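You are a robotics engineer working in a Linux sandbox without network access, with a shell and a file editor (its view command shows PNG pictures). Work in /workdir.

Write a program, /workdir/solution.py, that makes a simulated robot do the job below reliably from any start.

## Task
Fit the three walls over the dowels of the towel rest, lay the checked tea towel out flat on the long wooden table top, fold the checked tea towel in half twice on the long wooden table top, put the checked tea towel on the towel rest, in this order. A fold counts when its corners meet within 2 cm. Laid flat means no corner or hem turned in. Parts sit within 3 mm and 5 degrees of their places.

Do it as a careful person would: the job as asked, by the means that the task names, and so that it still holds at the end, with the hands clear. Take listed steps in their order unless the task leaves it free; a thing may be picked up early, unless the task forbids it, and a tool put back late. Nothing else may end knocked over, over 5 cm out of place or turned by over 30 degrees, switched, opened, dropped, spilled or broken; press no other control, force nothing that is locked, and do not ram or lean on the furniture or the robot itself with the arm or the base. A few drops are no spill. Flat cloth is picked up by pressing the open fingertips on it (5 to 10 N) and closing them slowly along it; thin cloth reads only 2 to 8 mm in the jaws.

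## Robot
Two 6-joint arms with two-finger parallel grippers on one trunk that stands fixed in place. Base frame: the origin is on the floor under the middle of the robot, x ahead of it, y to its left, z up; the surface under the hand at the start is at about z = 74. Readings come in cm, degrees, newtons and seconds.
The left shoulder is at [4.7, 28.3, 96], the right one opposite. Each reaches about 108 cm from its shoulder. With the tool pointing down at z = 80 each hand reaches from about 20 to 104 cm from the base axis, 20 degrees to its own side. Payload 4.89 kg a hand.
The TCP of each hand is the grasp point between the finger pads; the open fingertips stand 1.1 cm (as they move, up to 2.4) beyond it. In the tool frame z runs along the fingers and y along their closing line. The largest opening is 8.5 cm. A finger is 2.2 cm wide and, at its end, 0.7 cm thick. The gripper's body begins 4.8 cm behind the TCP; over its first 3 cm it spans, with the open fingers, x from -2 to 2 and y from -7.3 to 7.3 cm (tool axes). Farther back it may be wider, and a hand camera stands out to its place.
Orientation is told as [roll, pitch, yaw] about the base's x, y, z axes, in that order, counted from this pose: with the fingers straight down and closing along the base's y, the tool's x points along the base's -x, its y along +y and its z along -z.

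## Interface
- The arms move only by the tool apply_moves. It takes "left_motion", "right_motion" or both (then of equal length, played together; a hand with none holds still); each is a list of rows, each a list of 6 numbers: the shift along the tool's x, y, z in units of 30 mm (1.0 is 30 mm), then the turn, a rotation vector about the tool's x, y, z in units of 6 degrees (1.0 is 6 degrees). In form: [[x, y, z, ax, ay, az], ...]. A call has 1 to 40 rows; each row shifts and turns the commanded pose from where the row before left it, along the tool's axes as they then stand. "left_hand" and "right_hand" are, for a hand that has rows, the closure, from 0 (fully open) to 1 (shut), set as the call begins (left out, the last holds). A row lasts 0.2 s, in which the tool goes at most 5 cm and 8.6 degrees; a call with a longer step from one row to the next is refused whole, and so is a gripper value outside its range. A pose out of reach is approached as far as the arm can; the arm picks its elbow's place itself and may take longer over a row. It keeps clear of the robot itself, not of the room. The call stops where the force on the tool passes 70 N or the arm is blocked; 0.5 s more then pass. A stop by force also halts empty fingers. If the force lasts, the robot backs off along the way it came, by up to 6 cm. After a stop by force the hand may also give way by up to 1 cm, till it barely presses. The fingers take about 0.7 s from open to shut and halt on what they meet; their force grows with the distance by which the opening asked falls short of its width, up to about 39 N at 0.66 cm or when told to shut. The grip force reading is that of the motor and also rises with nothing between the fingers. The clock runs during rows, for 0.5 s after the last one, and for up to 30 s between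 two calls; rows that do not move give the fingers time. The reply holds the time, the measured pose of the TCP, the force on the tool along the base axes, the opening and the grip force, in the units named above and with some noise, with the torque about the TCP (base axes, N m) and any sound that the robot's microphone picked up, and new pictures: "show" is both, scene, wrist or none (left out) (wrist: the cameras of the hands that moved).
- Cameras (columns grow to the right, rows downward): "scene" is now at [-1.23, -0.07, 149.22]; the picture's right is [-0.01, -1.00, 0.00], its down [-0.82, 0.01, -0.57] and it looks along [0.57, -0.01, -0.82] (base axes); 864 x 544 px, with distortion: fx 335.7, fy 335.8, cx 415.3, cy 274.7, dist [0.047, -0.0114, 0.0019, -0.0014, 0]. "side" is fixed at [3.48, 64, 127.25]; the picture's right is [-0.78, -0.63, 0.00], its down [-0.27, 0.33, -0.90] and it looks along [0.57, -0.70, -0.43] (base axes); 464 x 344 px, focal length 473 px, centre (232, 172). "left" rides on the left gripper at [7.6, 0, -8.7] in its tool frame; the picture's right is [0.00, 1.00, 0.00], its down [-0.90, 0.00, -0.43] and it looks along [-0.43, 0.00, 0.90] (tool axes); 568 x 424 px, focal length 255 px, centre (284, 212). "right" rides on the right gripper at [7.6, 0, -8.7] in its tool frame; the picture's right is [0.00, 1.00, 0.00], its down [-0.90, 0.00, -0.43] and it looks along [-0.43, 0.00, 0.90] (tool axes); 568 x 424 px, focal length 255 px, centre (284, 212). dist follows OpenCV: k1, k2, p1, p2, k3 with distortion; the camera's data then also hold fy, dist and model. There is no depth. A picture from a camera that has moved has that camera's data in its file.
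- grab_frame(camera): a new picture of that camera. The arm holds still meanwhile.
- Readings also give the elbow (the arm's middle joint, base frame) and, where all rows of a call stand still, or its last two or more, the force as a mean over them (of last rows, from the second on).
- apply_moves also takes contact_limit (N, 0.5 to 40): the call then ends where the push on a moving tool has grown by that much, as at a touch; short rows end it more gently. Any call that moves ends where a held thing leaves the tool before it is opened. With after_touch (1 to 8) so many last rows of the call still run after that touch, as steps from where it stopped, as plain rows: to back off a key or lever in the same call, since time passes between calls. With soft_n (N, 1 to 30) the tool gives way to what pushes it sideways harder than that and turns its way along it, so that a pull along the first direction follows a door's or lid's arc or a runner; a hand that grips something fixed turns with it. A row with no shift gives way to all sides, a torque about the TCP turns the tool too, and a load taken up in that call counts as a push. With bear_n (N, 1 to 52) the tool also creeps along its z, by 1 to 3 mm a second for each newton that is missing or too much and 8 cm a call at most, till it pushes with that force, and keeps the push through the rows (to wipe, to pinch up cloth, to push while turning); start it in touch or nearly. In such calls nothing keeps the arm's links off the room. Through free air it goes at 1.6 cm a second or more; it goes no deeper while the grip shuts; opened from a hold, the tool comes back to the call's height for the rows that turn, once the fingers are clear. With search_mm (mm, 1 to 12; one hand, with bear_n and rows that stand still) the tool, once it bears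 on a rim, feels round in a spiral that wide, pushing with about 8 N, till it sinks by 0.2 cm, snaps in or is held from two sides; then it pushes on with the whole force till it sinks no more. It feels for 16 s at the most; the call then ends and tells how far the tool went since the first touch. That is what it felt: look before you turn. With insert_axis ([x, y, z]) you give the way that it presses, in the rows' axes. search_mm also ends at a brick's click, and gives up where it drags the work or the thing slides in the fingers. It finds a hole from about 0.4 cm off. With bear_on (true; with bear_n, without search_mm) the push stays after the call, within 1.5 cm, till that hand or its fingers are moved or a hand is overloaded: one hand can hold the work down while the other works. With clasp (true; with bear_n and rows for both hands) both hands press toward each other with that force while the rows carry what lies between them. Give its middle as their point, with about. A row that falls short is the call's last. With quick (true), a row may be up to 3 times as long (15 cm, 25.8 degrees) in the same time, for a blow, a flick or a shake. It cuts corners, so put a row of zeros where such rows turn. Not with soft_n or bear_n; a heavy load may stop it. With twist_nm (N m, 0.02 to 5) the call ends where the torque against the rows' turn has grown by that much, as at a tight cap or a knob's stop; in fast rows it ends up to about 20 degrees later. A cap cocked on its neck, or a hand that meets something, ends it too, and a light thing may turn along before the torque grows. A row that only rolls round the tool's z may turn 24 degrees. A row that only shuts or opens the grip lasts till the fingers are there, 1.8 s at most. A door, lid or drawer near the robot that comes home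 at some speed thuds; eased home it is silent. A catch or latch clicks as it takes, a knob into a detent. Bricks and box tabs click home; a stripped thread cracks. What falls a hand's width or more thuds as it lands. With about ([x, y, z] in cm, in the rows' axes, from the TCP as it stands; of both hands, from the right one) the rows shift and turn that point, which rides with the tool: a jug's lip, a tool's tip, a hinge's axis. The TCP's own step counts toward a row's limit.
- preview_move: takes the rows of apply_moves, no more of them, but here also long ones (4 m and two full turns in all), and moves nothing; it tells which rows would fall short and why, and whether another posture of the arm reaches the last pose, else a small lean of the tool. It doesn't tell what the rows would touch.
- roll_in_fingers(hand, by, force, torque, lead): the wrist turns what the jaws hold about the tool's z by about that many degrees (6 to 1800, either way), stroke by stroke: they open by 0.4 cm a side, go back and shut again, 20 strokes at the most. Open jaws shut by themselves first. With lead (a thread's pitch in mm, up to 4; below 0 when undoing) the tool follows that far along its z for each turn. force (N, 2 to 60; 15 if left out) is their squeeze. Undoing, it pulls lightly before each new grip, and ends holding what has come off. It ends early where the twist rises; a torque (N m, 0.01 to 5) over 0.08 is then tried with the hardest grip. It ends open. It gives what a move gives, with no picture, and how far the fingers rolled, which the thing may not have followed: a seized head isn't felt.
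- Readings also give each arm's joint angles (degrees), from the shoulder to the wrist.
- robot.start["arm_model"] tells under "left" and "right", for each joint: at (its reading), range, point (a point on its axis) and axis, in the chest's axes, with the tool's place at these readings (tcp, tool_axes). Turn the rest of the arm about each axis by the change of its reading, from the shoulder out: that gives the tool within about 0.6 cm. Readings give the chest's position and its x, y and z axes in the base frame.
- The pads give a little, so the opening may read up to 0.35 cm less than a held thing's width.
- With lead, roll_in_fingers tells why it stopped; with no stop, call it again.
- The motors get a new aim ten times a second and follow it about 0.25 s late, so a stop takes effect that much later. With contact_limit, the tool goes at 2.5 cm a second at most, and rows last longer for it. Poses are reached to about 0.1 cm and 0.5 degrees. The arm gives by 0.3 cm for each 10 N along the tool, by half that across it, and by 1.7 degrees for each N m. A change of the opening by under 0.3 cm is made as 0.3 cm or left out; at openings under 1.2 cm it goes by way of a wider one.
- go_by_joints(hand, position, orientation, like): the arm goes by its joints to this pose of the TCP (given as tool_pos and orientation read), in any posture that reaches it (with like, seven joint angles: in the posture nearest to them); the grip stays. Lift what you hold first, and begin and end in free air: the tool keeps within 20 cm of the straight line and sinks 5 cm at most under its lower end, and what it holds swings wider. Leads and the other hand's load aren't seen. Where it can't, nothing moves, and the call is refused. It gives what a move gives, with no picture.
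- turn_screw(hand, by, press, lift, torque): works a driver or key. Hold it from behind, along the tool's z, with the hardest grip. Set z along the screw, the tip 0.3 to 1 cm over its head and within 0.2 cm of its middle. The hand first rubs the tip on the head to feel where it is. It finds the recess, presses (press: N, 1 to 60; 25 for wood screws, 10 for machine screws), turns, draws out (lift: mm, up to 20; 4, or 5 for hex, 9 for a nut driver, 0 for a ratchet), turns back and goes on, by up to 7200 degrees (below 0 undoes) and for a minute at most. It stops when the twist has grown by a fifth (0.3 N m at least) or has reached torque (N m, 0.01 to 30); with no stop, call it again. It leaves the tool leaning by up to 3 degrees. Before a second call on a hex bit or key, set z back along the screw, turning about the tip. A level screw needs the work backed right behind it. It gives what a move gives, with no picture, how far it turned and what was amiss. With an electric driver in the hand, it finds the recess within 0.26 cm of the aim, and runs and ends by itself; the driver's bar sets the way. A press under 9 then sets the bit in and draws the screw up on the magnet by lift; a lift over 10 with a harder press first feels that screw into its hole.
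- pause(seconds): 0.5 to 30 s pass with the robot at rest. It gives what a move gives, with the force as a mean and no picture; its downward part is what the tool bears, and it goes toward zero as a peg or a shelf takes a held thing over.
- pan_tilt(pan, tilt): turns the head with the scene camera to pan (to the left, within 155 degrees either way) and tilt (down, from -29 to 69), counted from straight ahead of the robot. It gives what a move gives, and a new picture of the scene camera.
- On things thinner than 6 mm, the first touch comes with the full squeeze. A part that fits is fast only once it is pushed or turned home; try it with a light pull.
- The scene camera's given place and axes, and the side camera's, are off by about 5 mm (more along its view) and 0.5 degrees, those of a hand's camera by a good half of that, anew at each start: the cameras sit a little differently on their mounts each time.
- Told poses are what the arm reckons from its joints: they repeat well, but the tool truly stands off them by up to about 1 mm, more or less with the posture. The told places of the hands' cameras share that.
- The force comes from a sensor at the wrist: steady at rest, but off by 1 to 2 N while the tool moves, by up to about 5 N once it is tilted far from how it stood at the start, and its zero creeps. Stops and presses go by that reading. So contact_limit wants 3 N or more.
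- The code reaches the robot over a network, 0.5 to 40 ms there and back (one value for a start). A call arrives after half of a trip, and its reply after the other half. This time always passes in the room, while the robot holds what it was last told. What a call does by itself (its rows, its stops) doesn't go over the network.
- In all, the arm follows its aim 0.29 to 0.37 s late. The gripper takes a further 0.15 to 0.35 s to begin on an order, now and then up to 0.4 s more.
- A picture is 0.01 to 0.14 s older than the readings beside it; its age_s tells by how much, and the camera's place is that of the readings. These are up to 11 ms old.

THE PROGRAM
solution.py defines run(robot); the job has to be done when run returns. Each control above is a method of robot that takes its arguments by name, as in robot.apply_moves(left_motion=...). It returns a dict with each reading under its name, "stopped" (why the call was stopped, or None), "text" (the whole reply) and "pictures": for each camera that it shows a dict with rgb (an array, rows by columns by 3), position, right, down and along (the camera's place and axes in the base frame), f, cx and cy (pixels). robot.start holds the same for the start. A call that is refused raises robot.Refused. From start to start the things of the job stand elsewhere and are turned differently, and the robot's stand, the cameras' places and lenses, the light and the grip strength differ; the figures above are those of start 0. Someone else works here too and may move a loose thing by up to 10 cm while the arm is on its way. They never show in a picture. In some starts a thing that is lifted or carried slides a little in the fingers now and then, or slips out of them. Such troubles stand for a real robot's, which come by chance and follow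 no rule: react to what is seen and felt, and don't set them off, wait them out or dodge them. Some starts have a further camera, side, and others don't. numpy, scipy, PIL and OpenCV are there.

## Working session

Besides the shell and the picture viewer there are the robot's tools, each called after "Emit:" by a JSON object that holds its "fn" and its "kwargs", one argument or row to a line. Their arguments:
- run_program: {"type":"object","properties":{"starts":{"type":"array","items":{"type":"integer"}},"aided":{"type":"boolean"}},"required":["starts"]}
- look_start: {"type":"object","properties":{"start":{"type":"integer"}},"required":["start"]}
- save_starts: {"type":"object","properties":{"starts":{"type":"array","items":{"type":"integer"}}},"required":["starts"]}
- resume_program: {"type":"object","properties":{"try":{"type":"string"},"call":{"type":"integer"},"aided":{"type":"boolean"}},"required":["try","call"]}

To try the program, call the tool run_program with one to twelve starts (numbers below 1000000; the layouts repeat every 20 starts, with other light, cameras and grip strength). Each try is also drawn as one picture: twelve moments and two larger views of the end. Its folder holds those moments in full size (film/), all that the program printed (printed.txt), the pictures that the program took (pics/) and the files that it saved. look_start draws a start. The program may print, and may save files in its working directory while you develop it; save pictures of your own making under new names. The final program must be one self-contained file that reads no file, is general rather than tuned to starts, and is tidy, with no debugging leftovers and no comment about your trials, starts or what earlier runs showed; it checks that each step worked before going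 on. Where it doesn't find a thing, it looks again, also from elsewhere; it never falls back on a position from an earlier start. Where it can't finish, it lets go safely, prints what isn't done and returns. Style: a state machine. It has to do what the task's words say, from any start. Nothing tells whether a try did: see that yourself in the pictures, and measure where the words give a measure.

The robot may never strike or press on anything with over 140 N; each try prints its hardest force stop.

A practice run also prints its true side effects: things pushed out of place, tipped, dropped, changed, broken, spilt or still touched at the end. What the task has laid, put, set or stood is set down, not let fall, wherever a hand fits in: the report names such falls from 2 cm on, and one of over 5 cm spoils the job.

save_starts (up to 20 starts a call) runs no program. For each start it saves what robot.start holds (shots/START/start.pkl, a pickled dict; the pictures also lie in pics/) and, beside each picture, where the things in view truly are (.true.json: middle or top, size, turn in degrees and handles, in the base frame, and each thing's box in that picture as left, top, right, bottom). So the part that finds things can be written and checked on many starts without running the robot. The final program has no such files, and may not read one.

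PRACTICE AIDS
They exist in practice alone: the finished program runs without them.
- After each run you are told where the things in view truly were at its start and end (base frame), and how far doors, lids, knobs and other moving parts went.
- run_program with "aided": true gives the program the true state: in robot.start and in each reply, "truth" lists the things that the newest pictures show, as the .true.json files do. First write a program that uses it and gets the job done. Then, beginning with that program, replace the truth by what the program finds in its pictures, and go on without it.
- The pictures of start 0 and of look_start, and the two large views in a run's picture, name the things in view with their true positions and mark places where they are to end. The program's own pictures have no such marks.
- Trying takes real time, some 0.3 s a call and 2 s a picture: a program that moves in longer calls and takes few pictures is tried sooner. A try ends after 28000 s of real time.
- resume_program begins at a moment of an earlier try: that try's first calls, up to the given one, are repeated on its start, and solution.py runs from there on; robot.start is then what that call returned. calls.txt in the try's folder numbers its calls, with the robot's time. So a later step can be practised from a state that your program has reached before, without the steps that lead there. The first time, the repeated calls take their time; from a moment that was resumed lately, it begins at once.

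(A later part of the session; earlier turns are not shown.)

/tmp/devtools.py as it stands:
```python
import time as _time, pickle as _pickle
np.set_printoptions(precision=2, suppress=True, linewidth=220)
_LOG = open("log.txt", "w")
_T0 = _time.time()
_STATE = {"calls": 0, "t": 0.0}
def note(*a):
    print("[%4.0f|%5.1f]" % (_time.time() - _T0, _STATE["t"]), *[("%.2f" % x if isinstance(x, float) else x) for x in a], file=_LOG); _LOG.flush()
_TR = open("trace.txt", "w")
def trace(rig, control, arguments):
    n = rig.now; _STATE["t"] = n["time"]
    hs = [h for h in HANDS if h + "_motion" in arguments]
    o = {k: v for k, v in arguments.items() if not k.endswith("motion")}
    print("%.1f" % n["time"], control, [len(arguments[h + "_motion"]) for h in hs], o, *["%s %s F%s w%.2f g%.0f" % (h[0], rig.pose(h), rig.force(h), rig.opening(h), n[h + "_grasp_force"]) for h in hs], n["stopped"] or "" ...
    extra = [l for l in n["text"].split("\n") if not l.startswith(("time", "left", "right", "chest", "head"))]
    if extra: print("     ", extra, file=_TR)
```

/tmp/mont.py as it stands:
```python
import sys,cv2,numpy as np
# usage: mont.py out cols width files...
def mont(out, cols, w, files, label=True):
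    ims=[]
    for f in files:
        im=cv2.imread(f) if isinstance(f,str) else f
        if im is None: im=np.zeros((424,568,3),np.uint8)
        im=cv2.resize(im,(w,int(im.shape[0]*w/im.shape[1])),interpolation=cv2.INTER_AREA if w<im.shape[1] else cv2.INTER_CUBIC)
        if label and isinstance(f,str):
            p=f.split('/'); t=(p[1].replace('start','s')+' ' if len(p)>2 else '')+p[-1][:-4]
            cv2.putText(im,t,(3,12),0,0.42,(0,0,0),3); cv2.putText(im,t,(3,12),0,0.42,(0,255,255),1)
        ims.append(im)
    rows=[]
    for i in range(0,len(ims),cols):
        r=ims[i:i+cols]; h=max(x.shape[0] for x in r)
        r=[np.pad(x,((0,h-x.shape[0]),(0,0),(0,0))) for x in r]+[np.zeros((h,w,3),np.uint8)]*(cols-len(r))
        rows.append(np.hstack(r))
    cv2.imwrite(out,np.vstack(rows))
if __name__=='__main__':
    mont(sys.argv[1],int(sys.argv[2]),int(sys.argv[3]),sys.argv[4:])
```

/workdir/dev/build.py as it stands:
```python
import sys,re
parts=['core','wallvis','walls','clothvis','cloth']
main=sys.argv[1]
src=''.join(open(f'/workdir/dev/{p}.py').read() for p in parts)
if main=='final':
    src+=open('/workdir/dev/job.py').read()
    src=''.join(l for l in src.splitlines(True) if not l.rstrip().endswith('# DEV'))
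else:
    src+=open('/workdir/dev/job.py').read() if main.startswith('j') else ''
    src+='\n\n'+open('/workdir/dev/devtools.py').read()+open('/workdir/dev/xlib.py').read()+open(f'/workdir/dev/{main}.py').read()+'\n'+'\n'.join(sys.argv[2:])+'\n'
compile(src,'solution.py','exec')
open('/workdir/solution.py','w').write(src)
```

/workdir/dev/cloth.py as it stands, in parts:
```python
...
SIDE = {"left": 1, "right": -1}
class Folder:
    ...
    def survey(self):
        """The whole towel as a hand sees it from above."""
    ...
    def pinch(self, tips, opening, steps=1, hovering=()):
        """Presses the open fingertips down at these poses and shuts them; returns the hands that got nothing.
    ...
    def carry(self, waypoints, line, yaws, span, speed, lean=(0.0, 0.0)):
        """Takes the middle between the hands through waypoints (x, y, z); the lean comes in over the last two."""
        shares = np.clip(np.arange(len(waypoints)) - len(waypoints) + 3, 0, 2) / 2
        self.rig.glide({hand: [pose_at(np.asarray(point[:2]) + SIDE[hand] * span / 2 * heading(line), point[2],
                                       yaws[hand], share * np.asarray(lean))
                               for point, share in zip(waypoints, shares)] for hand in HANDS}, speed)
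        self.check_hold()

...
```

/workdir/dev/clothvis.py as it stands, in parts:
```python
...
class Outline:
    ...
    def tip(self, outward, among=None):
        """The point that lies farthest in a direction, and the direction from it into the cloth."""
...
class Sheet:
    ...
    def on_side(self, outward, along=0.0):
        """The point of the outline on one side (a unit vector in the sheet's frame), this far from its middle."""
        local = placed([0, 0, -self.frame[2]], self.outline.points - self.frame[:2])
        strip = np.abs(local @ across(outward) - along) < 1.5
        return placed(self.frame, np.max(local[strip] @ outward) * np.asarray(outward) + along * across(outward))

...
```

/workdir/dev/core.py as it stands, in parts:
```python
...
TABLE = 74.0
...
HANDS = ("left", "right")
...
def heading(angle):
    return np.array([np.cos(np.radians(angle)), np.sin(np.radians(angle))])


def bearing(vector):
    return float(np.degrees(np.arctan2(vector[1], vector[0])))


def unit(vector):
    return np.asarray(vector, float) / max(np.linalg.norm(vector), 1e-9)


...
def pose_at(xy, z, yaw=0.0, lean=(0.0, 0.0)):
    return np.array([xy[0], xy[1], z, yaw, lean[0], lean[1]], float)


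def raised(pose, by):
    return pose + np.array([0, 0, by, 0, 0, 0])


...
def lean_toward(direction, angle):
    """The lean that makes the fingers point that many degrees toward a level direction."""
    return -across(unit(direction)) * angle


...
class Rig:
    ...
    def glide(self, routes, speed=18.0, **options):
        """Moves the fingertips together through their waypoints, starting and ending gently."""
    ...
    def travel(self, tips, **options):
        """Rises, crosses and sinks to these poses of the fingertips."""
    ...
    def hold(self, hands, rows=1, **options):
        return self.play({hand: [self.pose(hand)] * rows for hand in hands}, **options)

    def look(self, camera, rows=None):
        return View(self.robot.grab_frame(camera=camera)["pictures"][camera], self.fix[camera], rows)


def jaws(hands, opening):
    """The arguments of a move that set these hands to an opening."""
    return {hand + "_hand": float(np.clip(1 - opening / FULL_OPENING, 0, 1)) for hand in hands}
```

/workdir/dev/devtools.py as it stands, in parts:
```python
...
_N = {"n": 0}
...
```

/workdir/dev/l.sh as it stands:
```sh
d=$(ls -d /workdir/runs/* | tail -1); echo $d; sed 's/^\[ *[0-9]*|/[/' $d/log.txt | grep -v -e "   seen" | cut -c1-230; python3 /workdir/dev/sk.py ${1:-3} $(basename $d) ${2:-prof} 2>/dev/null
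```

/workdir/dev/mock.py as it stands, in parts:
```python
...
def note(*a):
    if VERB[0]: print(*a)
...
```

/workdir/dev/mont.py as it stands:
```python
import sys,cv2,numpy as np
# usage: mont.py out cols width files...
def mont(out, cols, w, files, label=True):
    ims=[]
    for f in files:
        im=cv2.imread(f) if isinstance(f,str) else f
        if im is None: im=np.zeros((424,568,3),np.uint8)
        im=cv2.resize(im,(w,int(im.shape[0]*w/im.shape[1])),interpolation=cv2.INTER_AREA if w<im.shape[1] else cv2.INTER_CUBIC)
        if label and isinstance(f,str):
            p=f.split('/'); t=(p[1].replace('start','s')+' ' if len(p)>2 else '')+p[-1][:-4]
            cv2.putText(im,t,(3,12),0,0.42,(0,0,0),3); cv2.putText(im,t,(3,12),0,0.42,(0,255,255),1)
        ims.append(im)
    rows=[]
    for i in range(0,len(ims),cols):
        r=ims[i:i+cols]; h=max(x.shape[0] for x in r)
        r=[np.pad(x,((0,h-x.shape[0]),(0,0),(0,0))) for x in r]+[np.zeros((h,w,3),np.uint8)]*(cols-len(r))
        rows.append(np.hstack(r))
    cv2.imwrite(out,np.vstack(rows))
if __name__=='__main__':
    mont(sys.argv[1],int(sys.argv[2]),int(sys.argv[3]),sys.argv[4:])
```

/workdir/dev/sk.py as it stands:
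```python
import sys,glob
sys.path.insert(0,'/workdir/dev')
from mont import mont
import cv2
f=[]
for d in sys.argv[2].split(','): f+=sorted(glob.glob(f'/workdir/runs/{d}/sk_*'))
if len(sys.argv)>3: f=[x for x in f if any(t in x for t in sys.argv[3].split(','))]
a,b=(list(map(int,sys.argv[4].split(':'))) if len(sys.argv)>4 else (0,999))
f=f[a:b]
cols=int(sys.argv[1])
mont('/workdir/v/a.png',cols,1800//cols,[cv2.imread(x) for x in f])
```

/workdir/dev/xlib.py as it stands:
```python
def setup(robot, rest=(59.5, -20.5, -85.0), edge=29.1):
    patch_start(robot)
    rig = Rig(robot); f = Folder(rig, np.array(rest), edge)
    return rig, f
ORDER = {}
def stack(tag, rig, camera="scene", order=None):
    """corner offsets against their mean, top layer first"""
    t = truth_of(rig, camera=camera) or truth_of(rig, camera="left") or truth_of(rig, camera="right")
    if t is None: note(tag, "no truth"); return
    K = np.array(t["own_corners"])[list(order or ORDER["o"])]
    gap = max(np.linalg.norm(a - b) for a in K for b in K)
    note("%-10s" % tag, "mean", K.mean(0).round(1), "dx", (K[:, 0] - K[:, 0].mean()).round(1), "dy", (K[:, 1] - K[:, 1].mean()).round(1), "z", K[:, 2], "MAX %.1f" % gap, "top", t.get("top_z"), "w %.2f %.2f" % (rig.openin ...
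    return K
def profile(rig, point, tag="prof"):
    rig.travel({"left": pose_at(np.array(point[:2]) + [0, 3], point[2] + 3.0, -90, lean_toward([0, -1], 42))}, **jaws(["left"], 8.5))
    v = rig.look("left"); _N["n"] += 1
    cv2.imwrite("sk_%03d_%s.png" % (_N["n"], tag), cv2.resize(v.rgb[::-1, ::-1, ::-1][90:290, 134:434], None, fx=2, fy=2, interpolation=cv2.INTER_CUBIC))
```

```bash
cd /workdir; sh dev/l.sh
```

```text
/workdir/runs/038_start20
[470.3] --- 1.00 4.60 7.00 (2.3,) 1.00 22 1.00
[475.9] [14.9  21.91] [49.56 12.78  3.18]
[482.8] pressed    mean [55.8 24.2 74.7] dx [-0.1  0.2  0.5 -0.5] dy [ 0.3 -0.  -0.4  0.2] z [75.  74.9 74.7 74.3] MAX 1.2 top 75.40 w 4.63 4.68
[484.2] closed     mean [55.  24.  74.8] dx [-0.3  0.3  0.4 -0.4] dy [ 0.3 -0.1 -0.4  0.1] z [75.1 74.9 74.7 74.3] MAX 1.1 top 76.30 w 2.44 2.33
[486.0] up         mean [55.1 23.8 74.8] dx [-0.6  0.4  0.5 -0.3] dy [ 0.3 -0.1 -0.5  0.1] z [75.2 74.9 74.7 74.3] MAX 1.4 top 76.50 w 2.28 2.28
[491.7] shut       mean [55.  23.6 74.9] dx [-1.2  0.6  0.8 -0. ] dy [ 0.5 -0.2 -0.5  0.2] z [75.3 75.1 74.9 74.4] MAX 2.3 top 77.00 w 0.40 1.00
[503.0] drag2      mean [55.4 23.9 74.8] dx [-1.8  0.7  0.7  0.3] dy [ 0.6 -0.3 -0.3  0.1] z [74.8 75.2 75.  74.4] MAX 2.7 top 76.90 w 0.40 1.00
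[507.8] free       mean [55.3 24.  74.9] dx [-1.8  0.8  0.7  0.3] dy [ 0.6 -0.3 -0.2  0.1] z [74.9 75.2 75.  74.4] MAX 2.8 top 76.30 w 3.48 3.48
[507.8] --- 1.60 5.40 5.00 (3.6, 2.3) 0.90 22 1.00
[516.2] [14.94 21.96] [49.07 12.81  1.15]
[524.4] pressed    mean [55.2 24.  74.9] dx [-1.9  0.8  0.8  0.4] dy [ 0.6 -0.4 -0.3  0. ] z [74.9 75.2 75.  74.4] MAX 2.9 top 76.40 w 5.44 5.44
[526.0] closed     mean [54.5 23.8 74.9] dx [-2.   0.9  0.8  0.4] dy [ 0.5 -0.4 -0.2  0. ] z [74.9 75.2 75.  74.4] MAX 3.1 top 76.40 w 3.55 3.44
[527.7] closed     mean [54.5 23.6 74.8] dx [-2.7  1.   1.   0.6] dy [ 0.8 -0.4 -0.3  0.1] z [74.8 75.2 75.  74.4] MAX 3.9 top 76.60 w 2.35 2.28
[528.7] up         mean [54.7 23.7 74.9] dx [-2.8  1.1  1.   0.7] dy [ 0.8 -0.5 -0.4  0. ] z [74.7 75.3 75.1 74.5] MAX 4.2 top 76.70 w 2.28 2.23
[530.5] shut       mean [55.1 22.9 74.8] dx [-3.6  1.5  1.3  0.9] dy [ 1.2 -1.3 -0.1  0.3] z [74.5 75.3 75.1 74.5] MAX 5.7 top 77.00 w 0.24 0.65
[541.7] drag2      mean [56.8 19.2 74.8] dx [-6.1  5.   2.3 -1. ] dy [ 5.2 -6.6 -0.4  1.9] z [74.1 74.9 74.8 75.4] MAX 16.3 top 79.00 w 0.24 0.68
[545.6] free       mean [56.9 19.1 74.8] dx [-6.2  4.9  2.3 -1.1] dy [ 5.3 -6.6 -0.5  1.9] z [74.1 74.9 74.8 75.5] MAX 16.3 top 78.50 w 3.52 3.48
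```

```bash
cd /workdir
cat > dev/x4.py <<'E'
def shot(rig, tag, cam):
    v = rig.look(cam); _N["n"] += 1
    cv2.imwrite("sk_%03d_%s.png" % (_N["n"], tag), v.rgb[..., ::-1])
def run(robot):
    rig, f = setup(robot); ORDER["o"] = (1, 0, 3, 2)
    rig.glide({"left": raised(rig.tip("left"), 10)})
    f.last_seen = np.array([49.6, 13])
    sheet = f.survey().sheet(); note(sheet.size, sheet.frame)
    turn, reach = sheet.frame[2], sheet.size[1] / 2
    out = heading(turn)
    crease, hem = (sheet.on_side([-1, 0], -SIDE[h] * (reach - 2)) + SIDE[h] * 2 * heading(turn + 90) for h in ("right", "left"))
    inward, line = unit(crease - hem), bearing(hem - crease)
    yaws = {"right": line, "left": line - 180}
    pivot = np.append(hem + 0.5 * inward + OFF * out, TABLE + 1.0)
    length = np.linalg.norm(crease - hem) - 0.5 - 1.2
    def on_ridge(hand, along, below, slope):
        up, o = np.append(inward, 0), np.array([0, 0, 1.0])
        cos, sin = heading(slope)
        point = pivot + along * (cos * up + sin * o) + below * (sin * up - cos * o)
        return pose_at(point, point[2], yaws[hand], lean_toward(inward, slope))
    grip = pose_at(crease - 1.2 * inward + 1.0 * out, TABLE + 0.5, line)
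    rig.travel({"right": raised(grip, 8), "left": on_ridge("left", 1.0, -9, SLOPE)}, **jaws(["right"], 4.6))
    note(f.pinch({"right": grip}, 4.6, steps=2)); stack("pinched", rig)
    rig.glide({"right": [on_ridge("right", length, 2.0, slope) for slope in np.linspace(10, SLOPE, 5)]}, 10.0); stack("tent", rig)
    shot(rig, "prof", "left"); shot(rig, "prof", "scene")
    rig.glide({"left": [on_ridge("left", ALONG, below, SLOPE) for below in (-4, DEEP)]}, 8.0, **jaws(["left"], WIDE))
    shot(rig, "prof", "left"); stack("in", rig)
    for width in (2.5, 0): rig.hold(["left"], **jaws(["left"], width))
    stack("shut", rig); shot(rig, "prof", "left")
    rise = lambda slope: length * (heading(SLOPE)[1] - heading(slope)[1])
    rig.glide({hand: [raised(on_ridge(hand, along, below, slope), rise(slope)) for slope in np.linspace(SLOPE, 0, 6)[1:]]
               for hand, along, below in (("right", length, 2.0), ("left", ALONG, DEEP))}, 10.0)
    stack("level", rig); shot(rig, "prof", "scene")
    span = f.span(); start = (rig.tip("left") + rig.tip("right"))[:2] / 2
    f.carry([np.append(start + 20 * out, TABLE + 17)], turn + 90, yaws, span, 9.0); stack("hang", rig)
    direction = -out; end = start
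    P = lambda back, h: np.append(end - back * direction, TABLE + h)
    f.carry([P(20, 14), P(13, 9), P(6, 2.5), P(4, LOW)], turn + 90, yaws, span, 9.0, lean_toward(-direction, LEAN))
    f.carry([P(0, LOW)], turn + 90, yaws, span, 5.0, lean_toward(-direction, LEAN)); stack("drag2", rig)
    rig.hold(HANDS, **jaws(HANDS, 3.5))
    rig.glide({hand: [raised(rig.tip(hand) + np.r_[2 * direction, 0, 0, 0, 0], by) for by in (2.5, 10)] for hand in HANDS}, 10.0)
    K = stack("free", rig)
    rig.travel({"right": pose_at((50, -20), TABLE + 20, 90)})
    profile(rig, [K[0, 0] - 7, K[0, 1], TABLE])
OFF, SLOPE, ALONG, DEEP, WIDE, LEAN, LOW = 0.5, 45.0, 5.0, 2.8, 6.5, 22, 1.0
E
python3 dev/build.py x4
```

```text
(no output)
```

Emit:
{"fn": "resume_program", "kwargs": {
  "try": "035_start20",
  "call": 210,
  "aided": true
}}

```text
start 20: the program ran to its end; ended at 524 s after 36 calls; force stops 0; side effects: none; picture: runs/039_start20/film.png
truly, at the start (base frame, cm): towel rest middle [59.5, -20.5, 75.5], turned -85.0 degrees; long wall middle [42.9, -20.7, 75.8], turned -92.0 degrees; short wall middle [38.6, -25.6, 75.8], turned -88.0 degrees; short wall middle [32.8, -13.7, 75.8], turned -99.0 degrees; checked tea towel middle [58.2, 27.0, 76.5], its own corners [[62.2, 36.5, 76.3], [50.5, 26.9, 75.8], [50.6, 21.5, 77.7], [67.2, 25.5, 74.1]], 21% lying open; long wooden table top top [64.0, 10.0, 74.0], turned 90.0 degrees; towel rest top [58.6, -20.6, 75.2], turned -85.0 degrees; descaler box middle [54.5, -48.0, 75.4], turned 0.0 degrees; glove box middle [41.0, -48.0, 75.3], turned 0.0 degrees; sponge box middle [64.0, -55.5, 75.8], turned -90.0 degrees; towel rest leaflet middle [86.9, -10.6, 87.3], turned -89.0 degrees; scourer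 box middle [51.5, -56.5, 75.9], turned 0.0 degrees; dish soap box middle [39.0, -56.5, 75.5], turned 0.0 degrees
truly, at the end (base frame, cm): towel rest middle [59.5, -20.5, 75.5], turned -85.0 degrees; long wall middle [42.9, -20.7, 75.8], turned -92.0 degrees; short wall middle [38.6, -25.6, 75.8], turned -88.0 degrees; short wall middle [32.3, -13.7, 75.8], turned -95.0 degrees; checked tea towel middle [47.4, 13.8, 74.4], its own corners [[53.2, 25.0, 74.9], [52.4, 25.1, 75.7], [51.9, 25.5, 74.4], [53.0, 24.9, 74.7]], 27% lying open; long wooden table top top [64.0, 10.0, 74.0], turned 90.0 degrees; towel rest top [58.6, -20.6, 75.2], turned -85.0 degrees; descaler box middle [54.5, -48.0, 75.4], turned 0.0 degrees; glove box middle [41.0, -48.0, 75.3], turned 0.0 degrees; towel rest leaflet middle [86.9, -10.6, 87.3], turned -89.0 degrees; scourer box middle [51.5, -56.5, 75.9], turned 0.0 degrees; cutlery cup middle [63.5, 67.5, 78.3], turned -90.0 degrees; sponge box middle [64.0, -55.5, 75.8], turned -90.0 degrees; dish soap box middle [39.0, -56.5, 75.5], turned 0.0 degrees
```

```bash
cd /workdir; sh dev/l.sh; cat dev/sk.py
```

```text
/workdir/runs/039_start20
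[476.5] [14.9  21.91] [49.55 12.77  3.18]
[493.2]    pinched 4.60 () [('right', 0.48, 10.7)]
[493.2] []
[493.2] pinched    mean [55.6 23.4 74.7] dx [-0.1  0.2  0.4 -0.5] dy [ 0.3 -0.1 -0.5  0.2] z [75.  74.9 74.7 74.3] MAX 1.2 top 77.80 w 8.52 0.48
[496.0] tent       mean [54.3 18.2 74.8] dx [ 0.   0.2  0.1 -0.4] dy [ 0.4 -0.2 -0.6  0.3] z [75.1 74.9 74.7 74.3] MAX 1.1 top 89.80 w 8.52 0.48
[499.1] in         mean [54.1 18.  74.8] dx [ 0.1  0.2  0.2 -0.4] dy [ 0.4 -0.2 -0.6  0.3] z [75.1 74.9 74.7 74.3] MAX 1.2 top 89.80 w 6.53 0.48
[502.2] shut       mean [53.8 17.5 74.8] dx [ 0.   0.2  0.1 -0.5] dy [ 0.4 -0.1 -0.6  0.4] z [75.1 74.9 74.7 74.3] MAX 1.2 top 89.80 w 0.48 0.48
[504.8] level      mean [44.4 23.6 75.4] dx [ 1.2  0.4  0.  -1.8] dy [-0.1 -0.4 -0.4  0.8] z [75.9 75.1 75.2 75.5] MAX 3.2 top 89.90 w 0.48 0.48
[508.5] hang       mean [63.6 25.2 79.8] dx [ 1.4  0.5  0.1 -1.9] dy [-0.2 -0.3 -0.3  0.7] z [80.3 79.6 79.6 79.9] MAX 3.4 top 94.20 w 0.48 0.48
[514.3] drag2      mean [52.6 25.  75. ] dx [-0.3  0.5  0.4 -0.7] dy [-0.1 -0.2 -0.2  0.4] z [75.7 75.  74.8 74.4] MAX 1.5 top 78.40 w 0.48 0.43
[518.2] free       mean [52.6 25.1 74.9] dx [-0.2  0.6  0.4 -0.7] dy [-0.  -0.1 -0.2  0.4] z [75.7 74.9 74.7 74.4] MAX 1.5 top 75.70 w 3.48 3.55
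import sys,glob
sys.path.insert(0,'/workdir/dev')
from mont import mont
import cv2
f=[]
for d in sys.argv[2].split(','): f+=sorted(glob.glob(f'/workdir/runs/{d}/sk_*'))
if len(sys.argv)>3: f=[x for x in f if any(t in x for t in sys.argv[3].split(','))]
a,b=(list(map(int,sys.argv[4].split(':'))) if len(sys.argv)>4 else (0,999))
f=f[a:b]
cols=int(sys.argv[1])
mont('/workdir/v/a.png',cols,1800//cols,[cv2.imread(x) for x in f])
```

View /workdir/v/a.png

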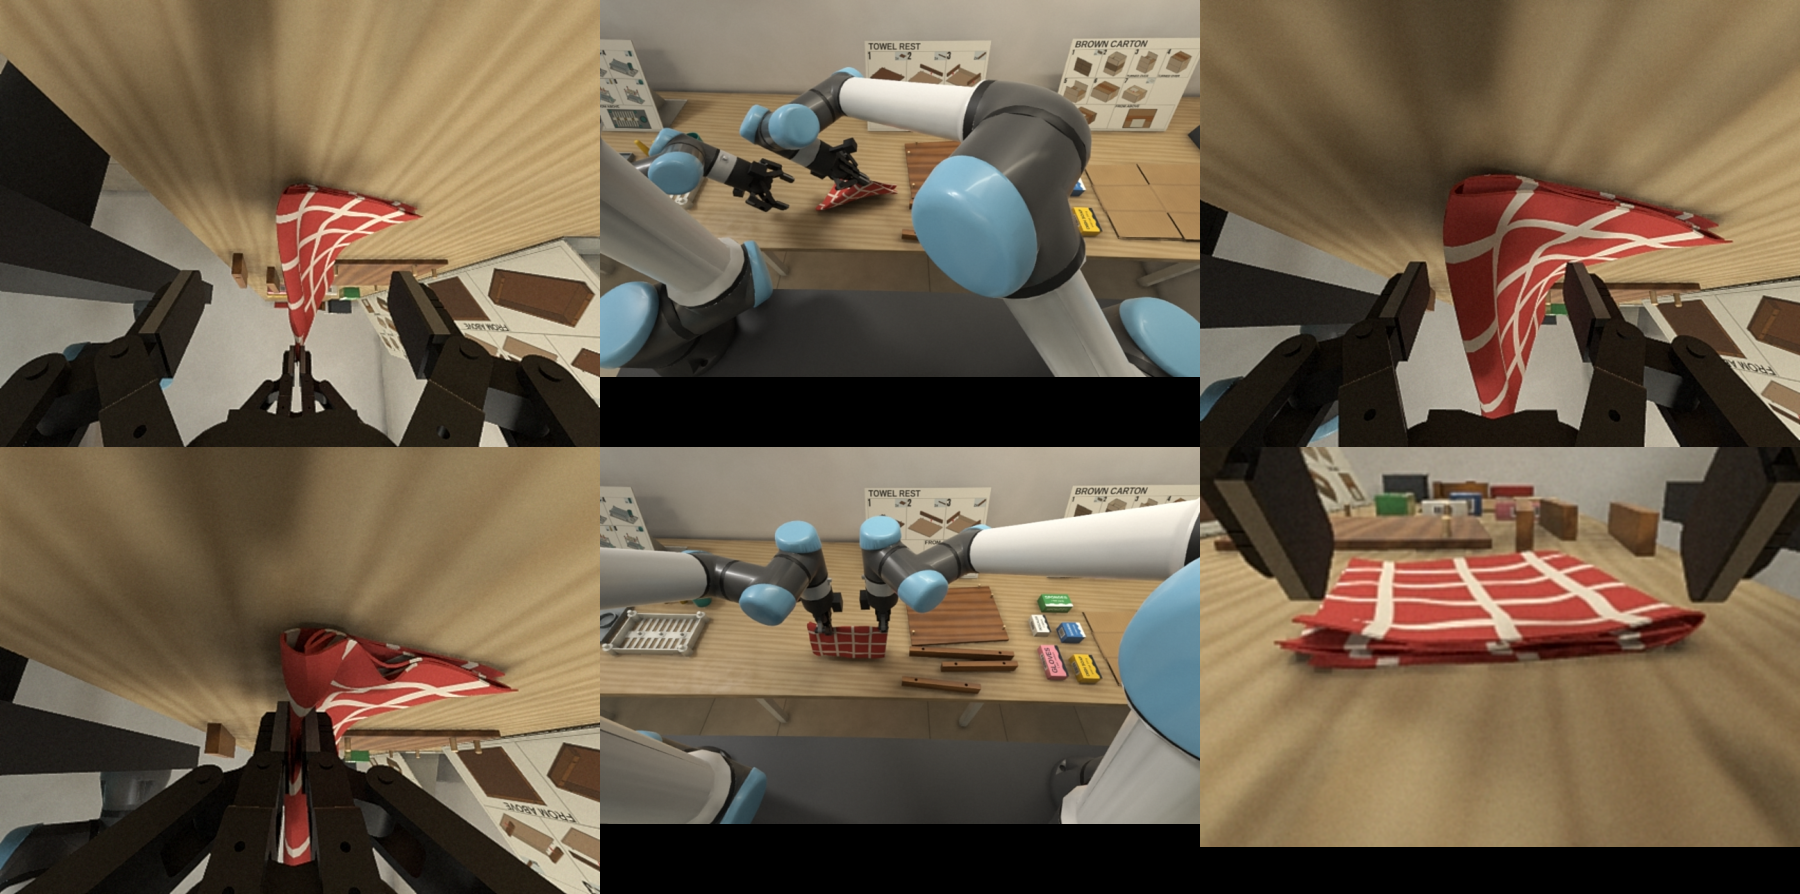

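```bash
cd /workdir
ls -d runs/005*; for d in runs/005*; do echo == $d; cut -c1-200 $d/log.txt | grep -v inspect | head -24; done
```

```text
runs/005_start0
runs/005_start1
runs/005_start10
runs/005_start19
runs/005_start23
runs/005_start6
== runs/005_start0
[  11|  6.1] rest [ 59.58 -20.15 -84.47]
[  36| 23.2] calibrated [-0.01 -0.56  0.74  0.05  0.01 -0.06] [ 59.6  -20.48 -85.36] 0.05 [6, 4, 5, 6, 6, 5]
[  73| 48.2] aim high [ 59.6  -20.43 -85.46] [0, 1, 2, 3, 4] [ 59.6  -20.48 -85.36]
[  76| 50.0] SETBACK the right hand did not get where it was sent
== runs/005_start1
[  10|  6.1] rest [ 50.45 -15.9  -88.81]
[  35| 22.8] calibrated [-0.19 -0.58  0.99  0.01  0.02  0.07] [ 50.53 -16.27 -89.93] 0.09 [6, 3, 5, 6, 6, 5]
[  71| 46.1] aim high [ 50.54 -16.19 -89.83] [0, 1, 2, 3, 4] [ 50.53 -16.27 -89.93]
[  74| 47.6] aim low dowel off [0.12 0.1 ] hole in tool [-8.26  0.08] wall dir -0.60 turn 0.77
[  84| 53.4] inserted [-0.03  0.05  0.    0.13 -0.    0.  ] [-1.8 -1.   6.2] [0.12, 0.07, 0.05]
[  87| 55.2] pressed [-0.02  0.06 -0.01  0.13 -0.1  -0.  ] [-5.1 -2.5 18.7] [0.07, 0.16, 0.04]
[ 129| 85.2] aim high [ 50.5  -16.23 -89.82] [1, 2, 3, 5] [ 50.6  -16.21 -89.92]
[ 132| 86.6] aim low dowel off [-0.1   0.12] hole in tool [-7.23  0.15] wall dir -1.17 turn 1.05
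[ 139| 92.5] inserted [ 0.    0.08  1.74  0.15 -0.    0.  ] [-0.2 -0.2  0.7] [0.13, 0.02, 0.04]
[ 174|111.9] searched [-0.35 -0.24 -0.2   1.05  0.41 -0.18] [0.9 7.2 5.9] ow: [23.7, -31.01, 132.98]
right joints allow a turn about the tool's z of: [140.0, -200.0]
the right tool went since the first touch: [-0.37, -0.25, -0.22]
chest position: [-0.01, 0.01, 96.0]
chest axes: [[1.0, 0.0, 0.0001], [0.0, 1.0, -0.0002], [-0.0001, 0.0002, 1.0]]
head pan, tilt: [-14.7, 57.7]
[ 178|113.7] pressed [-0.35 -0.24 -0.25  0.86  0.51 -0.38] [-2.6  4.1 20.2] [0.21, 0.06, -0.17]
[ 191|125.5] SETBACK the right hand did not get where it was sent
== runs/005_start10
[  11|  6.9] rest [ 81.04 -14.79  84.04]
[  37| 24.1] calibrated [ 0.25 -0.13  0.36 -0.17  0.03  0.14] [ 80.93 -15.02  83.67] 0.05 [6, 5, 6, 5, 6, 6]
[  74| 49.2] aim high [ 80.95 -15.05  83.65] [0, 1, 2, 4, 5] [ 80.93 -15.02  83.67]
[  78| 50.8] aim low dowel off [-0.01 -0.03] hole in tool [-8.23  0.14] wall dir -0.21 turn -0.14
[  89| 57.4] inserted [-0.   -0.03  1.85 -0.06 -0.13 -0.29] [-0.4 -3.8  1.7] [-0.26, 0.02, 0.05]
[  95| 60.7] searched [ 0.05 -0.05  0.17 -0.16  1.4  -0.05] [-0.1 -0.7  1.7] t since the first touch: [0.02, -0.02, -1.68]
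chest position: [0.01, -0.0, 95.99]
chest axes: [[1.0, 0.0, 0.0], [0.0, 1.0, 0.0], [0.0, 0.0, 1.0]]
head pan, tilt: [-7.1, 47.0]
stopped in row 2 (right hand): it sank and bears again, or is held from two sides; the commanded pose is now the measured one
[  99| 62.6] pressed [ 0.06 -0.05  0.17 -0.16  1.4  -0.05] [-4.4 -2.  17.7] [-0.03, 0.18, -0.06]
[ 139| 94.3] aim high [ 80.99 -14.88  83.5 ] [0, 1, 2, 4] [ 80.91 -14.94  83.55]
[ 143| 95.9] aim low dowel off [ 0.06 -0.1 ] hole in tool [-7.04  0.03] wall dir -0.33 turn 0.13
[ 153|102.9] inserted [ 0.03  0.01  0.   -0.13 -0.02 -0.2 ] [ 0.4 -0.1  3. ] [0.03, -0.12, -0.03]
[ 155|104.8] pressed [ 0.01  0.01 -0.01 -0.13 -0.03 -0.3 ] [-5.7 -0.6 17.4] [-0.03, -0.26, -0.03]
[ 189|130.4] aim high [ 80.88 -14.96  83.57] [0, 1, 3, 4, 5] [ 80.95 -15.03  83.55]
[ 192|132.0] aim low dowel off [-0.01  0.02] hole in tool [-7.1   0.06] wall dir -0.24 turn 0.31
[ 203|139.1] inserted [-0.05 -0.01  0.34 -0.31  0.13  0.29] [ 0.  -0.2  2.8] [0.01, 0.23, 0.03]
[ 208|141.0] pressed [-0.04 -0.01  0.33 -0.31  0.11  0.09] [-3.9 -2.1 20.4] [-0.04, 0.48, 0.03]
[ 208|141.0] SETBACK the wall did not go down over its dowels
== runs/005_start19
[  10|  6.0] rest [ 59.6  -17.7   91.72]
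[  37| 23.0] calibrated [ 0.46  0.01  0.39  0.14 -0.04  0.15] [ 59.28 -17.55  91.31] 0.04 [6, 4, 4, 6, 6, 6]
[  74| 47.6] aim high [ 59.26 -17.58  91.21] [0, 1, 2, 4, 5] [ 59.28 -17.55  91.31]
[  77| 49.1] aim low dowel off [ 0.04 -0.05] hole in tool [-8.21  0.02] wall dir -0.45 turn -0.04
[  88| 55.3] inserted [ 0.09  0.02  1.96  0.04  0.51 -0.19] [-0.5 -0.8 -0.6] [0.0, -0.07, -0.01]
[  97| 60.9] searched [ 0.01 -0.01  0.17 -0.46  0.6   0.21] [-0.5 -0.5  0.3] since the first touch: [-0.07, -0.06, -1.75]
chest position: [-0.0, -0.02, 95.99]
chest axes: [[1.0, 0.0, 0.0], [0.0, 1.0, 0.0], [0.0, 0.0, 1.0]]
head pan, tilt: [-1.6, 54.6]
stopped in row 2 (right hand): it sank and bears again, or is held from two sides; the commanded pose is now the measured one
[ 101| 62.8] pressed [ 0.02 -0.    0.17 -0.46  0.6   0.11] [-4.6 -2.3 18.2] [0.03, 0.09, -0.02]
[ 128| 84.4] SETBACK the fingers met something beside the wall
== runs/005_start23
[  10|  5.6] rest [ 60.06 -25.65 -95.75]
[  34| 22.4] calibrated [-0.06  0.3  -0.43 -0.45  0.24 -0.11] [ 60.38 -25.94 -95.25] 0.05 [6, 4, 4, 6, 6, 6]
[  72| 46.5] aim high [ 60.34 -25.99 -95.3 ] [0, 1, 2, 3] [ 60.38 -25.94 -95.25]
[  75| 48.0] aim low dowel off [-0.01 -0.06] hole in tool [-8.22 -0.19] wall dir 0.66 turn -0.16
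[  87| 55.1] inserted [ 0.05 -0.03 -0.03 -0.04  0.12  0.19] [ 0.9 -0.3  1.1] [0.05, 0.03, 0.16]
[  91| 57.0] pressed [ 0.04 -0.03 -0.04 -0.14  0.1  -0.01] [-0.7 -1.4 17.6] [0.11, 0.22, 0.15]
[ 135| 89.7] aim high [ 60.42 -26.05 -95.23] [1, 2, 3, 4, 5] [ 60.42 -26.   -95.31]
[ 138| 91.2] aim low dowel off [0.05 0.01] hole in tool [-7.15 -0.09] wall dir 0.39 turn -0.62
[ 148| 98.2] inserted [-0.   -0.02 -0.03 -0.08 -0.09  0.11] [ 0.6 -0.7  0.7] [0.08, 0.07, 0.04]
[ 152|100.0] pressed [ 0.01 -0.02 -0.04 -0.08 -0.1   0.01] [-4.7 -2.6 19.7] [0.04, 0.01, 0.0]
[ 190|129.6] aim high [ 60.36 -25.93 -95.29] [0, 2, 3, 4, 5] [ 60.37 -25.99 -95.25]
[ 193|131.1] aim low dowel off [-0.07 -0.09] hole in tool [-7.13 -0.09] wall dir 0.48 turn -0.57
[ 201|137.2] inserted [ 0.   -0.    1.68  0.07  0.11  0.09] [ 0.1  0.2 -0.5] [-0.05, 0.0, 0.04]
[ 221|144.4] searched [-0.09 -0.17 -0.02  0.17  0.4  -0.04] [0.7 0.4 1.9]  the first touch: [-0.07, -0.17, -0.02]
chest position: [0.02, -0.0, 96.0]
chest axes: [[1.0, 0.0, 0.0], [0.0, 1.0, -0.0001], [0.0, 0.0001, 1.0]]
head pan, tilt: [-0.6, 54.9]
stopped in row 2 (right hand): it sank and bears again, or is held from two sides; the commanded pose is now the measured one
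[ 226|146.3] pressed [-0.08 -0.16 -0.04  0.07  0.3  -0.03] [-3.9  1.1 18.2] [-0.15, 0.01, 0.02]
== runs/005_start6
[  11|  6.6] rest [ 63.75 -26.31  88.88]
[  37| 24.1] calibrated [ 0.06 -0.33  0.31 -0.18  0.04  0.14] [ 63.79 -26.69  88.45] 0.04 [6, 4, 4, 5, 6, 6]
[  76| 49.2] aim high [ 63.75 -26.72  88.48] [0, 1, 2, 4, 5] [ 63.79 -26.69  88.45]
[  79| 50.8] aim low dowel off [ 0.02 -0.05] hole in tool [-8.22 -0.03] wall dir -0.12 turn -0.10
[  90| 58.2] inserted [ 0.01 -0.04 -0.03  0.   -0.4  -0.19] [-0.3  0.7  1.3] [-0.32, 0.01, 0.03]
[  94| 60.1] pressed [ 0.02 -0.04 -0.03  0.   -0.4  -0.09] [-4.2 -0.5 19. ] [-0.17, 0.24, 0.01]
[ 136| 92.4] aim high [ 63.8  -26.63  88.6 ] [0, 2, 3, 4] [ 63.75 -26.68  88.48]
[ 139| 93.9] aim low dowel off [ 0.06 -0.06] hole in tool [-7.25  0.02] wall dir -0.36 turn 0.16
[ 149|101.1] inserted [ 0.05  0.05  0.   -0.16 -0.01 -0.4 ] [-0.9  0.5  8.5] [0.04, 0.31, 0.01]
[ 152|103.0] pressed [ 0.09  0.05 -0.02 -0.16 -0.11 -0.3 ] [-2.5  0.5 20.7] [0.03, 0.46, 0.01]
[ 182|125.7] SETBACK the right hand did not get where it was sent
```

```bash
cd /workdir; python3 - <<'E'
import json,glob,numpy as np
for s in range(20):
    T={}
    for f in sorted(glob.glob(f'shots/{s}/pics/*scene*.true.json')):
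        for t in json.load(open(f)) if isinstance(json.load(open(f)),list) else json.load(open(f)).get('things',[]):
            if 'wall' in t['name'] or (t['name']=='towel rest' and 'centre' in t) or 'towel'==t['name'][-5:]:
                print(s,t['name'][:7],np.round(t['centre'][:2],0),t.get('yaw'),end=' | ')
    print()
E
```

```text
0 towel r [ 60. -20.] -85.0 | 0 long wa [ 43. -21.] -92.0 | 0 short w [ 39. -26.] -88.0 | 0 short w [ 33. -14.] -99.0 | 0 checked [58. 27.] None | 
1 towel r [ 51. -16.] -89.0 | 1 long wa [ 34. -23.] -84.0 | 1 short w [ 28. -26.] -91.0 | 1 short w [ 23. -30.] -90.0 | 1 checked [49. 16.] None | 
2 towel r [ 56. -27.] -90.0 | 2 long wa [ 39. -19.] -85.0 | 2 short w [ 33. -25.] -95.0 | 2 short w [ 28. -31.] -94.0 | 2 checked [45. 15.] None | 
3 towel r [ 60. -26.] -96.0 | 3 long wa [ 43. -20.] -86.0 | 3 short w [ 39. -24.] -90.0 | 3 short w [ 35. -11.] -90.0 | 3 checked [56. 18.] None | 
4 towel r [ 60. -19.] -95.0 | 4 long wa [ 43. -18.] -89.0 | 4 short w [ 39. -25.] -87.0 | 4 short w [ 35. -26.] -91.0 | 4 checked [53. 12.] None | 
5 towel r [ 60. -26.] -95.0 | 5 long wa [ 43. -18.] -88.0 | 5 short w [ 38. -26.] -87.0 | 5 short w [ 33. -19.] -85.0 | 5 checked [62. 22.] None | 
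6 towel r [ 64. -27.] 89.0 | 6 long wa [ 48. -37.] -88.0 | 6 short w [ 43. -41.] -88.0 | 6 short w [ 38. -36.] -85.0 | 6 checked [68.  5.] None | 
7 towel r [ 64. -21.] -94.0 | 7 long wa [ 48. -22.] -91.0 | 7 short w [ 42. -23.] -91.0 | 7 short w [ 38. -23.] -89.0 | 7 checked [68. 22.] None | 
8 towel r [ 65. -29.] -96.0 | 8 long wa [ 47. -28.] -88.0 | 8 short w [ 43. -37.] -90.0 | 8 short w [ 40. -33.] -91.0 | 8 checked [59.  5.] None | 
9 towel r [ 62. -28.] -86.0 | 9 long wa [ 45. -16.] 87.0 | 9 short w [ 40. -37.] -94.0 | 9 short w [ 34. -25.] -98.0 | 9 checked [59. 22.] None | 
10 towel r [ 81. -15.] 84.0 | 10 long wa [ 62. -26.] -90.0 | 10 short w [ 58. -28.] -89.0 | 10 short w [ 52. -22.] -91.0 | 10 checked [74. 22.] None | 
11 towel r [ 61. -20.] -84.0 | 11 long wa [ 44. -26.] -90.0 | 11 short w [ 38. -22.] -91.0 | 11 short w [ 34. -28.] -86.0 | 11 checked [60. 25.] None | 
12 towel r [ 56. -28.] -88.0 | 12 long wa [ 38. -33.] 92.0 | 12 short w [ 34. -28.] -94.0 | 12 short w [ 28. -23.] 87.0 | 12 checked [47. 11.] None | 
13 towel r [ 71. -21.] -91.0 | 13 long wa [ 54. -30.] 93.0 | 13 short w [ 47. -26.] -92.0 | 13 short w [ 42. -21.] -87.0 | 13 checked [71. 25.] None | 
14 towel r [ 61. -23.] 99.0 | 14 long wa [ 44. -18.] -92.0 | 14 short w [ 39. -18.] -87.0 | 14 short w [ 34. -30.] 90.0 | 14 checked [60. 14.] None | 
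15 towel r [ 60. -16.] -89.0 | 15 long wa [ 44. -24.] -94.0 | 15 short w [ 40. -25.] -90.0 | 15 short w [ 35. -14.] 89.0 | 15 checked [58. 16.] None | 
16 towel r [ 50. -24.] 85.0 | 16 long wa [ 34. -32.] -92.0 | 16 short w [ 29. -33.] -87.0 | 16 short w [ 23. -26.] 88.0 | 16 checked [54. 14.] None | 
17 towel r [ 61. -32.] -85.0 | 17 long wa [ 45. -17.] -89.0 | 17 short w [ 37. -18.] -90.0 | 17 short w [ 33. -30.] 85.0 | 17 checked [57. 17.] None | 
18 towel r [ 66. -14.] -97.0 | 18 long wa [ 48. -14.] -88.0 | 18 short w [ 44. -10.] -93.0 | 18 short w [ 39. -13.] -89.0 | 18 checked [60. 30.] None | 
19 towel r [ 59. -18.] 91.0 | 19 long wa [ 43. -21.] -93.0 | 19 short w [ 39. -24.] -90.0 | 19 short w [ 35. -24.] 90.0 | 19 checked [53. 23.] None | 
```

```bash
cd /workdir; for s in 0 6 1 19; do echo == $s; tail -9 runs/005_start$s/trace.txt | cut -c1-260; done; cat dev/wr.py dev/last.py dev/mont.py; ls runs/005_start0
```

```text
== 0
40.3 apply_moves [1] {} r [ 43.1  -17.43  77.92 -92.2   -0.2    0.11] F[0.1 0.1 0.1] w2.79 g0  
41.2 apply_moves [1] {} r [ 43.08 -17.52  77.91 -92.7   -0.2    0.11] F[ 0.   0.4 -0.1] w2.79 g0  
42.1 apply_moves [1] {} r [ 43.15 -17.46  77.85 -92.3    0.19  -0.21] F[-0.1 -0.4  0.2] w2.79 g0  
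43.0 apply_moves [1] {} r [ 43.15 -17.46  77.86 -92.3    0.09  -0.2 ] F[-0.2 -0.1  0.2] w2.79 g0  
44.3 apply_moves [1] {'right_hand': 1.0} r [ 43.08 -17.46  77.94 -92.4    0.19  -0.21] F[-0.2  0.2  1.3] w1.61 g39  
45.5 apply_moves [3] {} r [ 43.09 -17.37  84.48 -92.4   -0.2    0.11] F[-0.2  0.  -1.6] w1.61 g38  
48.2 apply_moves [10] {} r [ 61.52 -17.16  93.48 -85.4   -0.11   0.09] F[ 0.7  0.6 -2. ] w1.61 g39  
50.0 apply_moves [4] {} r [ 67.42 -16.62  84.56 -85.4   -0.2   -0.02] F[ 0.1  0.8 -0.3] w0.00 g31 stopped in row 4 (right hand): the held thing left the tool; the commanded pose is now the measured one 
      ['stopped in row 4 (right hand): the held thing left the tool; the commanded pose is now the measured one']
== 6
117.3 apply_moves [3] {'right_hand': 0.6705882352941177} r [ 38.28 -35.6   81.37 -85.9   -0.11   0.09] F[0.  0.4 0.6] w2.79 g0  
118.2 apply_moves [1] {} r [ 38.4  -35.63  81.39 -85.9   -0.11   0.09] F[0.4 0.5 0.7] w2.79 g0  
119.2 apply_moves [1] {} r [ 38.29 -35.59  81.37 -85.9   -0.11   0.09] F[0.1 0.5 0.7] w2.79 g0  
120.0 apply_moves [1] {} r [ 38.29 -35.6   81.38 -85.9    0.41  -0.07] F[-0.1  0.4  0.4] w2.79 g0  
121.0 apply_moves [1] {} r [ 38.34 -35.58  81.46 -85.9   -0.17  -0.41] F[-0.5  0.3 -0.1] w2.79 g0  
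123.1 apply_moves [1] {'contact_limit': 8} r [ 38.33 -35.62  77.92 -85.9   -0.11   0.09] F[-0.2  0.5  0.5] w2.79 g0  
124.4 apply_moves [1] {'right_hand': 1.0} r [ 38.33 -35.62  77.93 -85.9   -0.11   0.09] F[-0.3  0.8  0.2] w1.61 g44  
125.7 apply_moves [3] {} r [ 38.33 -35.61  84.48 -85.9   -0.1   -0.01] F[-0.5  0.  -0.5] w0.00 g33 stopped in row 3 (right hand): the held thing left the tool; the commanded pose is now the measured one 
      ['stopped in row 3 (right hand): the held thing left the tool; the commanded pose is now the measured one']
== 1
      ["stopped in row 4 (right hand): the force on the tool changed by as much as was asked; the commanded pose now lies on the row's line, as far along as the tool got"]
111.9 apply_moves [2] {'bear_n': 18, 'search_mm': 3} r [49.34 -1.55 80.26  2.4   0.41 -0.18] F[0.9 7.2 5.9] w1.65 g22  
      ['the right tool went since the first touch: [-0.37, -0.25, -0.22]']
113.7 apply_moves [6] {'bear_n': 20} r [49.34 -1.55 80.21  2.2   0.51 -0.38] F[-2.6  4.1 20.2] w1.60 g22  
115.4 apply_moves [1] {'right_hand': 0.6470588235294117} r [49.34 -1.54 80.21  2.1   0.51 -0.38] F[-0.5 -0.4  0. ] w3.05 g0  
116.8 apply_moves [4] {} r [49.25 -1.78 87.3   2.1   0.01 -0.3 ] F[-0.1 -0.8 -0.2] w3.05 g0  
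119.0 apply_moves [8] {'right_hand': 0.0} r [ 47.21 -16.2   98.     0.4   -0.1    0.1 ] F[-0.3 -0.3 -0.1] w8.53 g0  
121.3 apply_moves [8] {} r [ 28.07 -16.3  103.97   0.    -0.     0.  ] F[ 0.5 -0.3 -0.4] w8.53 g0  
125.5 apply_moves [16] {'right_hand': 0.0} r [ 22.5  -29.56  95.39 -90.8    0.     0.2 ] F[-0.5 -0.4 -0.2] w8.53 g0  
== 19
72.8 apply_moves [8] {} r [ 36.87 -17.5  103.92   0.2    0.2   -0.2 ] F[-0.2 -0.3 -0.3] w8.53 g0  
77.0 apply_moves [16] {'right_hand': 0.0} r [ 38.84 -23.46  91.   -90.2   -0.4    0.3 ] F[ 0.3 -0.3 -0.4] w8.53 g0  
79.2 apply_moves [3] {'right_hand': 0.6705882352941177} r [ 38.79 -23.43  81.41 -89.6    0.1   -0.1 ] F[-1.  -0.9 -0.8] w2.83 g0  
80.1 apply_moves [1] {} r [ 38.91 -23.42  81.42 -90.1    0.1   -0.1 ] F[-1.  -0.2 -1.1] w2.83 g0  
80.9 apply_moves [1] {} r [ 38.82 -23.43  81.43 -90.1    0.1   -0.1 ] F[-1.   0.  -1.1] w2.83 g0  
81.8 apply_moves [1] {} r [ 38.81 -23.45  81.33 -90.1   -0.4   -0.1 ] F[-0.9 -0.9 -1.4] w2.83 g0  
82.7 apply_moves [1] {} r [ 38.8  -23.44  81.41 -90.1    0.2    0.4 ] F[-1.  -0.4 -1.5] w2.83 g0  
84.4 apply_moves [1] {'contact_limit': 8} r [ 38.82 -23.41  79.41 -90.1    0.1    0.1 ] F[-0.1 -0.3  0.4] w2.83 g0 stopped in row 1 (right hand): the force on the tool changed by as much as was asked; the commanded pose now lies on the row's line, as far along
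      ["stopped in row 1 (right hand): the force on the tool changed by as much as was asked; the commanded pose now lies on the row's line, as far along as the tool got"]
import sys,glob,cv2
sys.path.insert(0,'/workdir/dev')
from mont import mont
ds=sorted(glob.glob('runs/*'))[-int(sys.argv[1]) if len(sys.argv)>1 else -1:]
f=[]
for d in ds:
    print(d); print(open(d+'/log.txt').read()[:3000])
    f+=[x for x in sorted(glob.glob(d+'/pics/*.png')) if '000_' not in x and 'scene' not in x]
mont('v/a.png',4,420,[cv2.imread(x)[60:310,50:520] for x in f[-20:]])
import sys,glob,cv2,os
sys.path.insert(0,'/workdir/dev')
from mont import mont
d=sys.argv[1] if len(sys.argv)>1 else sorted(glob.glob('runs/*'))[-1]
print(d); print(open(d+'/log.txt').read()[:5000])
f=[x for x in sorted(glob.glob(d+'/pics/*.png')) if '000_' not in x]
n=int(sys.argv[2]) if len(sys.argv)>2 else 8
ims=[cv2.imread(x)[110:380,140:500] if 'scene' in x else x for x in f[-n:]]
mont('v/a.png',4,440,ims)
import sys,cv2,numpy as np
# usage: mont.py out cols width files...
def mont(out, cols, w, files, label=True):
    ims=[]
    for f in files:
        im=cv2.imread(f) if isinstance(f,str) else f
        if im is None: im=np.zeros((424,568,3),np.uint8)
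        im=cv2.resize(im,(w,int(im.shape[0]*w/im.shape[1])),interpolation=cv2.INTER_AREA if w<im.shape[1] else cv2.INTER_CUBIC)
        if label and isinstance(f,str):
            p=f.split('/'); t=(p[1].replace('start','s')+' ' if len(p)>2 else '')+p[-1][:-4]
            cv2.putText(im,t,(3,12),0,0.42,(0,0,0),3); cv2.putText(im,t,(3,12),0,0.42,(0,255,255),1)
        ims.append(im)
    rows=[]
    for i in range(0,len(ims),cols):
        r=ims[i:i+cols]; h=max(x.shape[0] for x in r)
        r=[np.pad(x,((0,h-x.shape[0]),(0,0),(0,0))) for x in r]+[np.zeros((h,w,3),np.uint8)]*(cols-len(r))
        rows.append(np.hstack(r))
    cv2.imwrite(out,np.vstack(rows))
if __name__=='__main__':
    mont(sys.argv[1],int(sys.argv[2]),int(sys.argv[3]),sys.argv[4:])
calls.txt
film
film.png
log.txt
pics
printed.txt
solution.py
trace.txt
```

```bash
cd /workdir; python3 - <<'E'
import cv2,numpy as np
ims=[cv2.imread(f'runs/005_start{s}/film.png')[600:] for s in (0,6,10)]
cv2.imwrite('v/a.png',np.vstack(ims))
E
```

```text
(no output)
```

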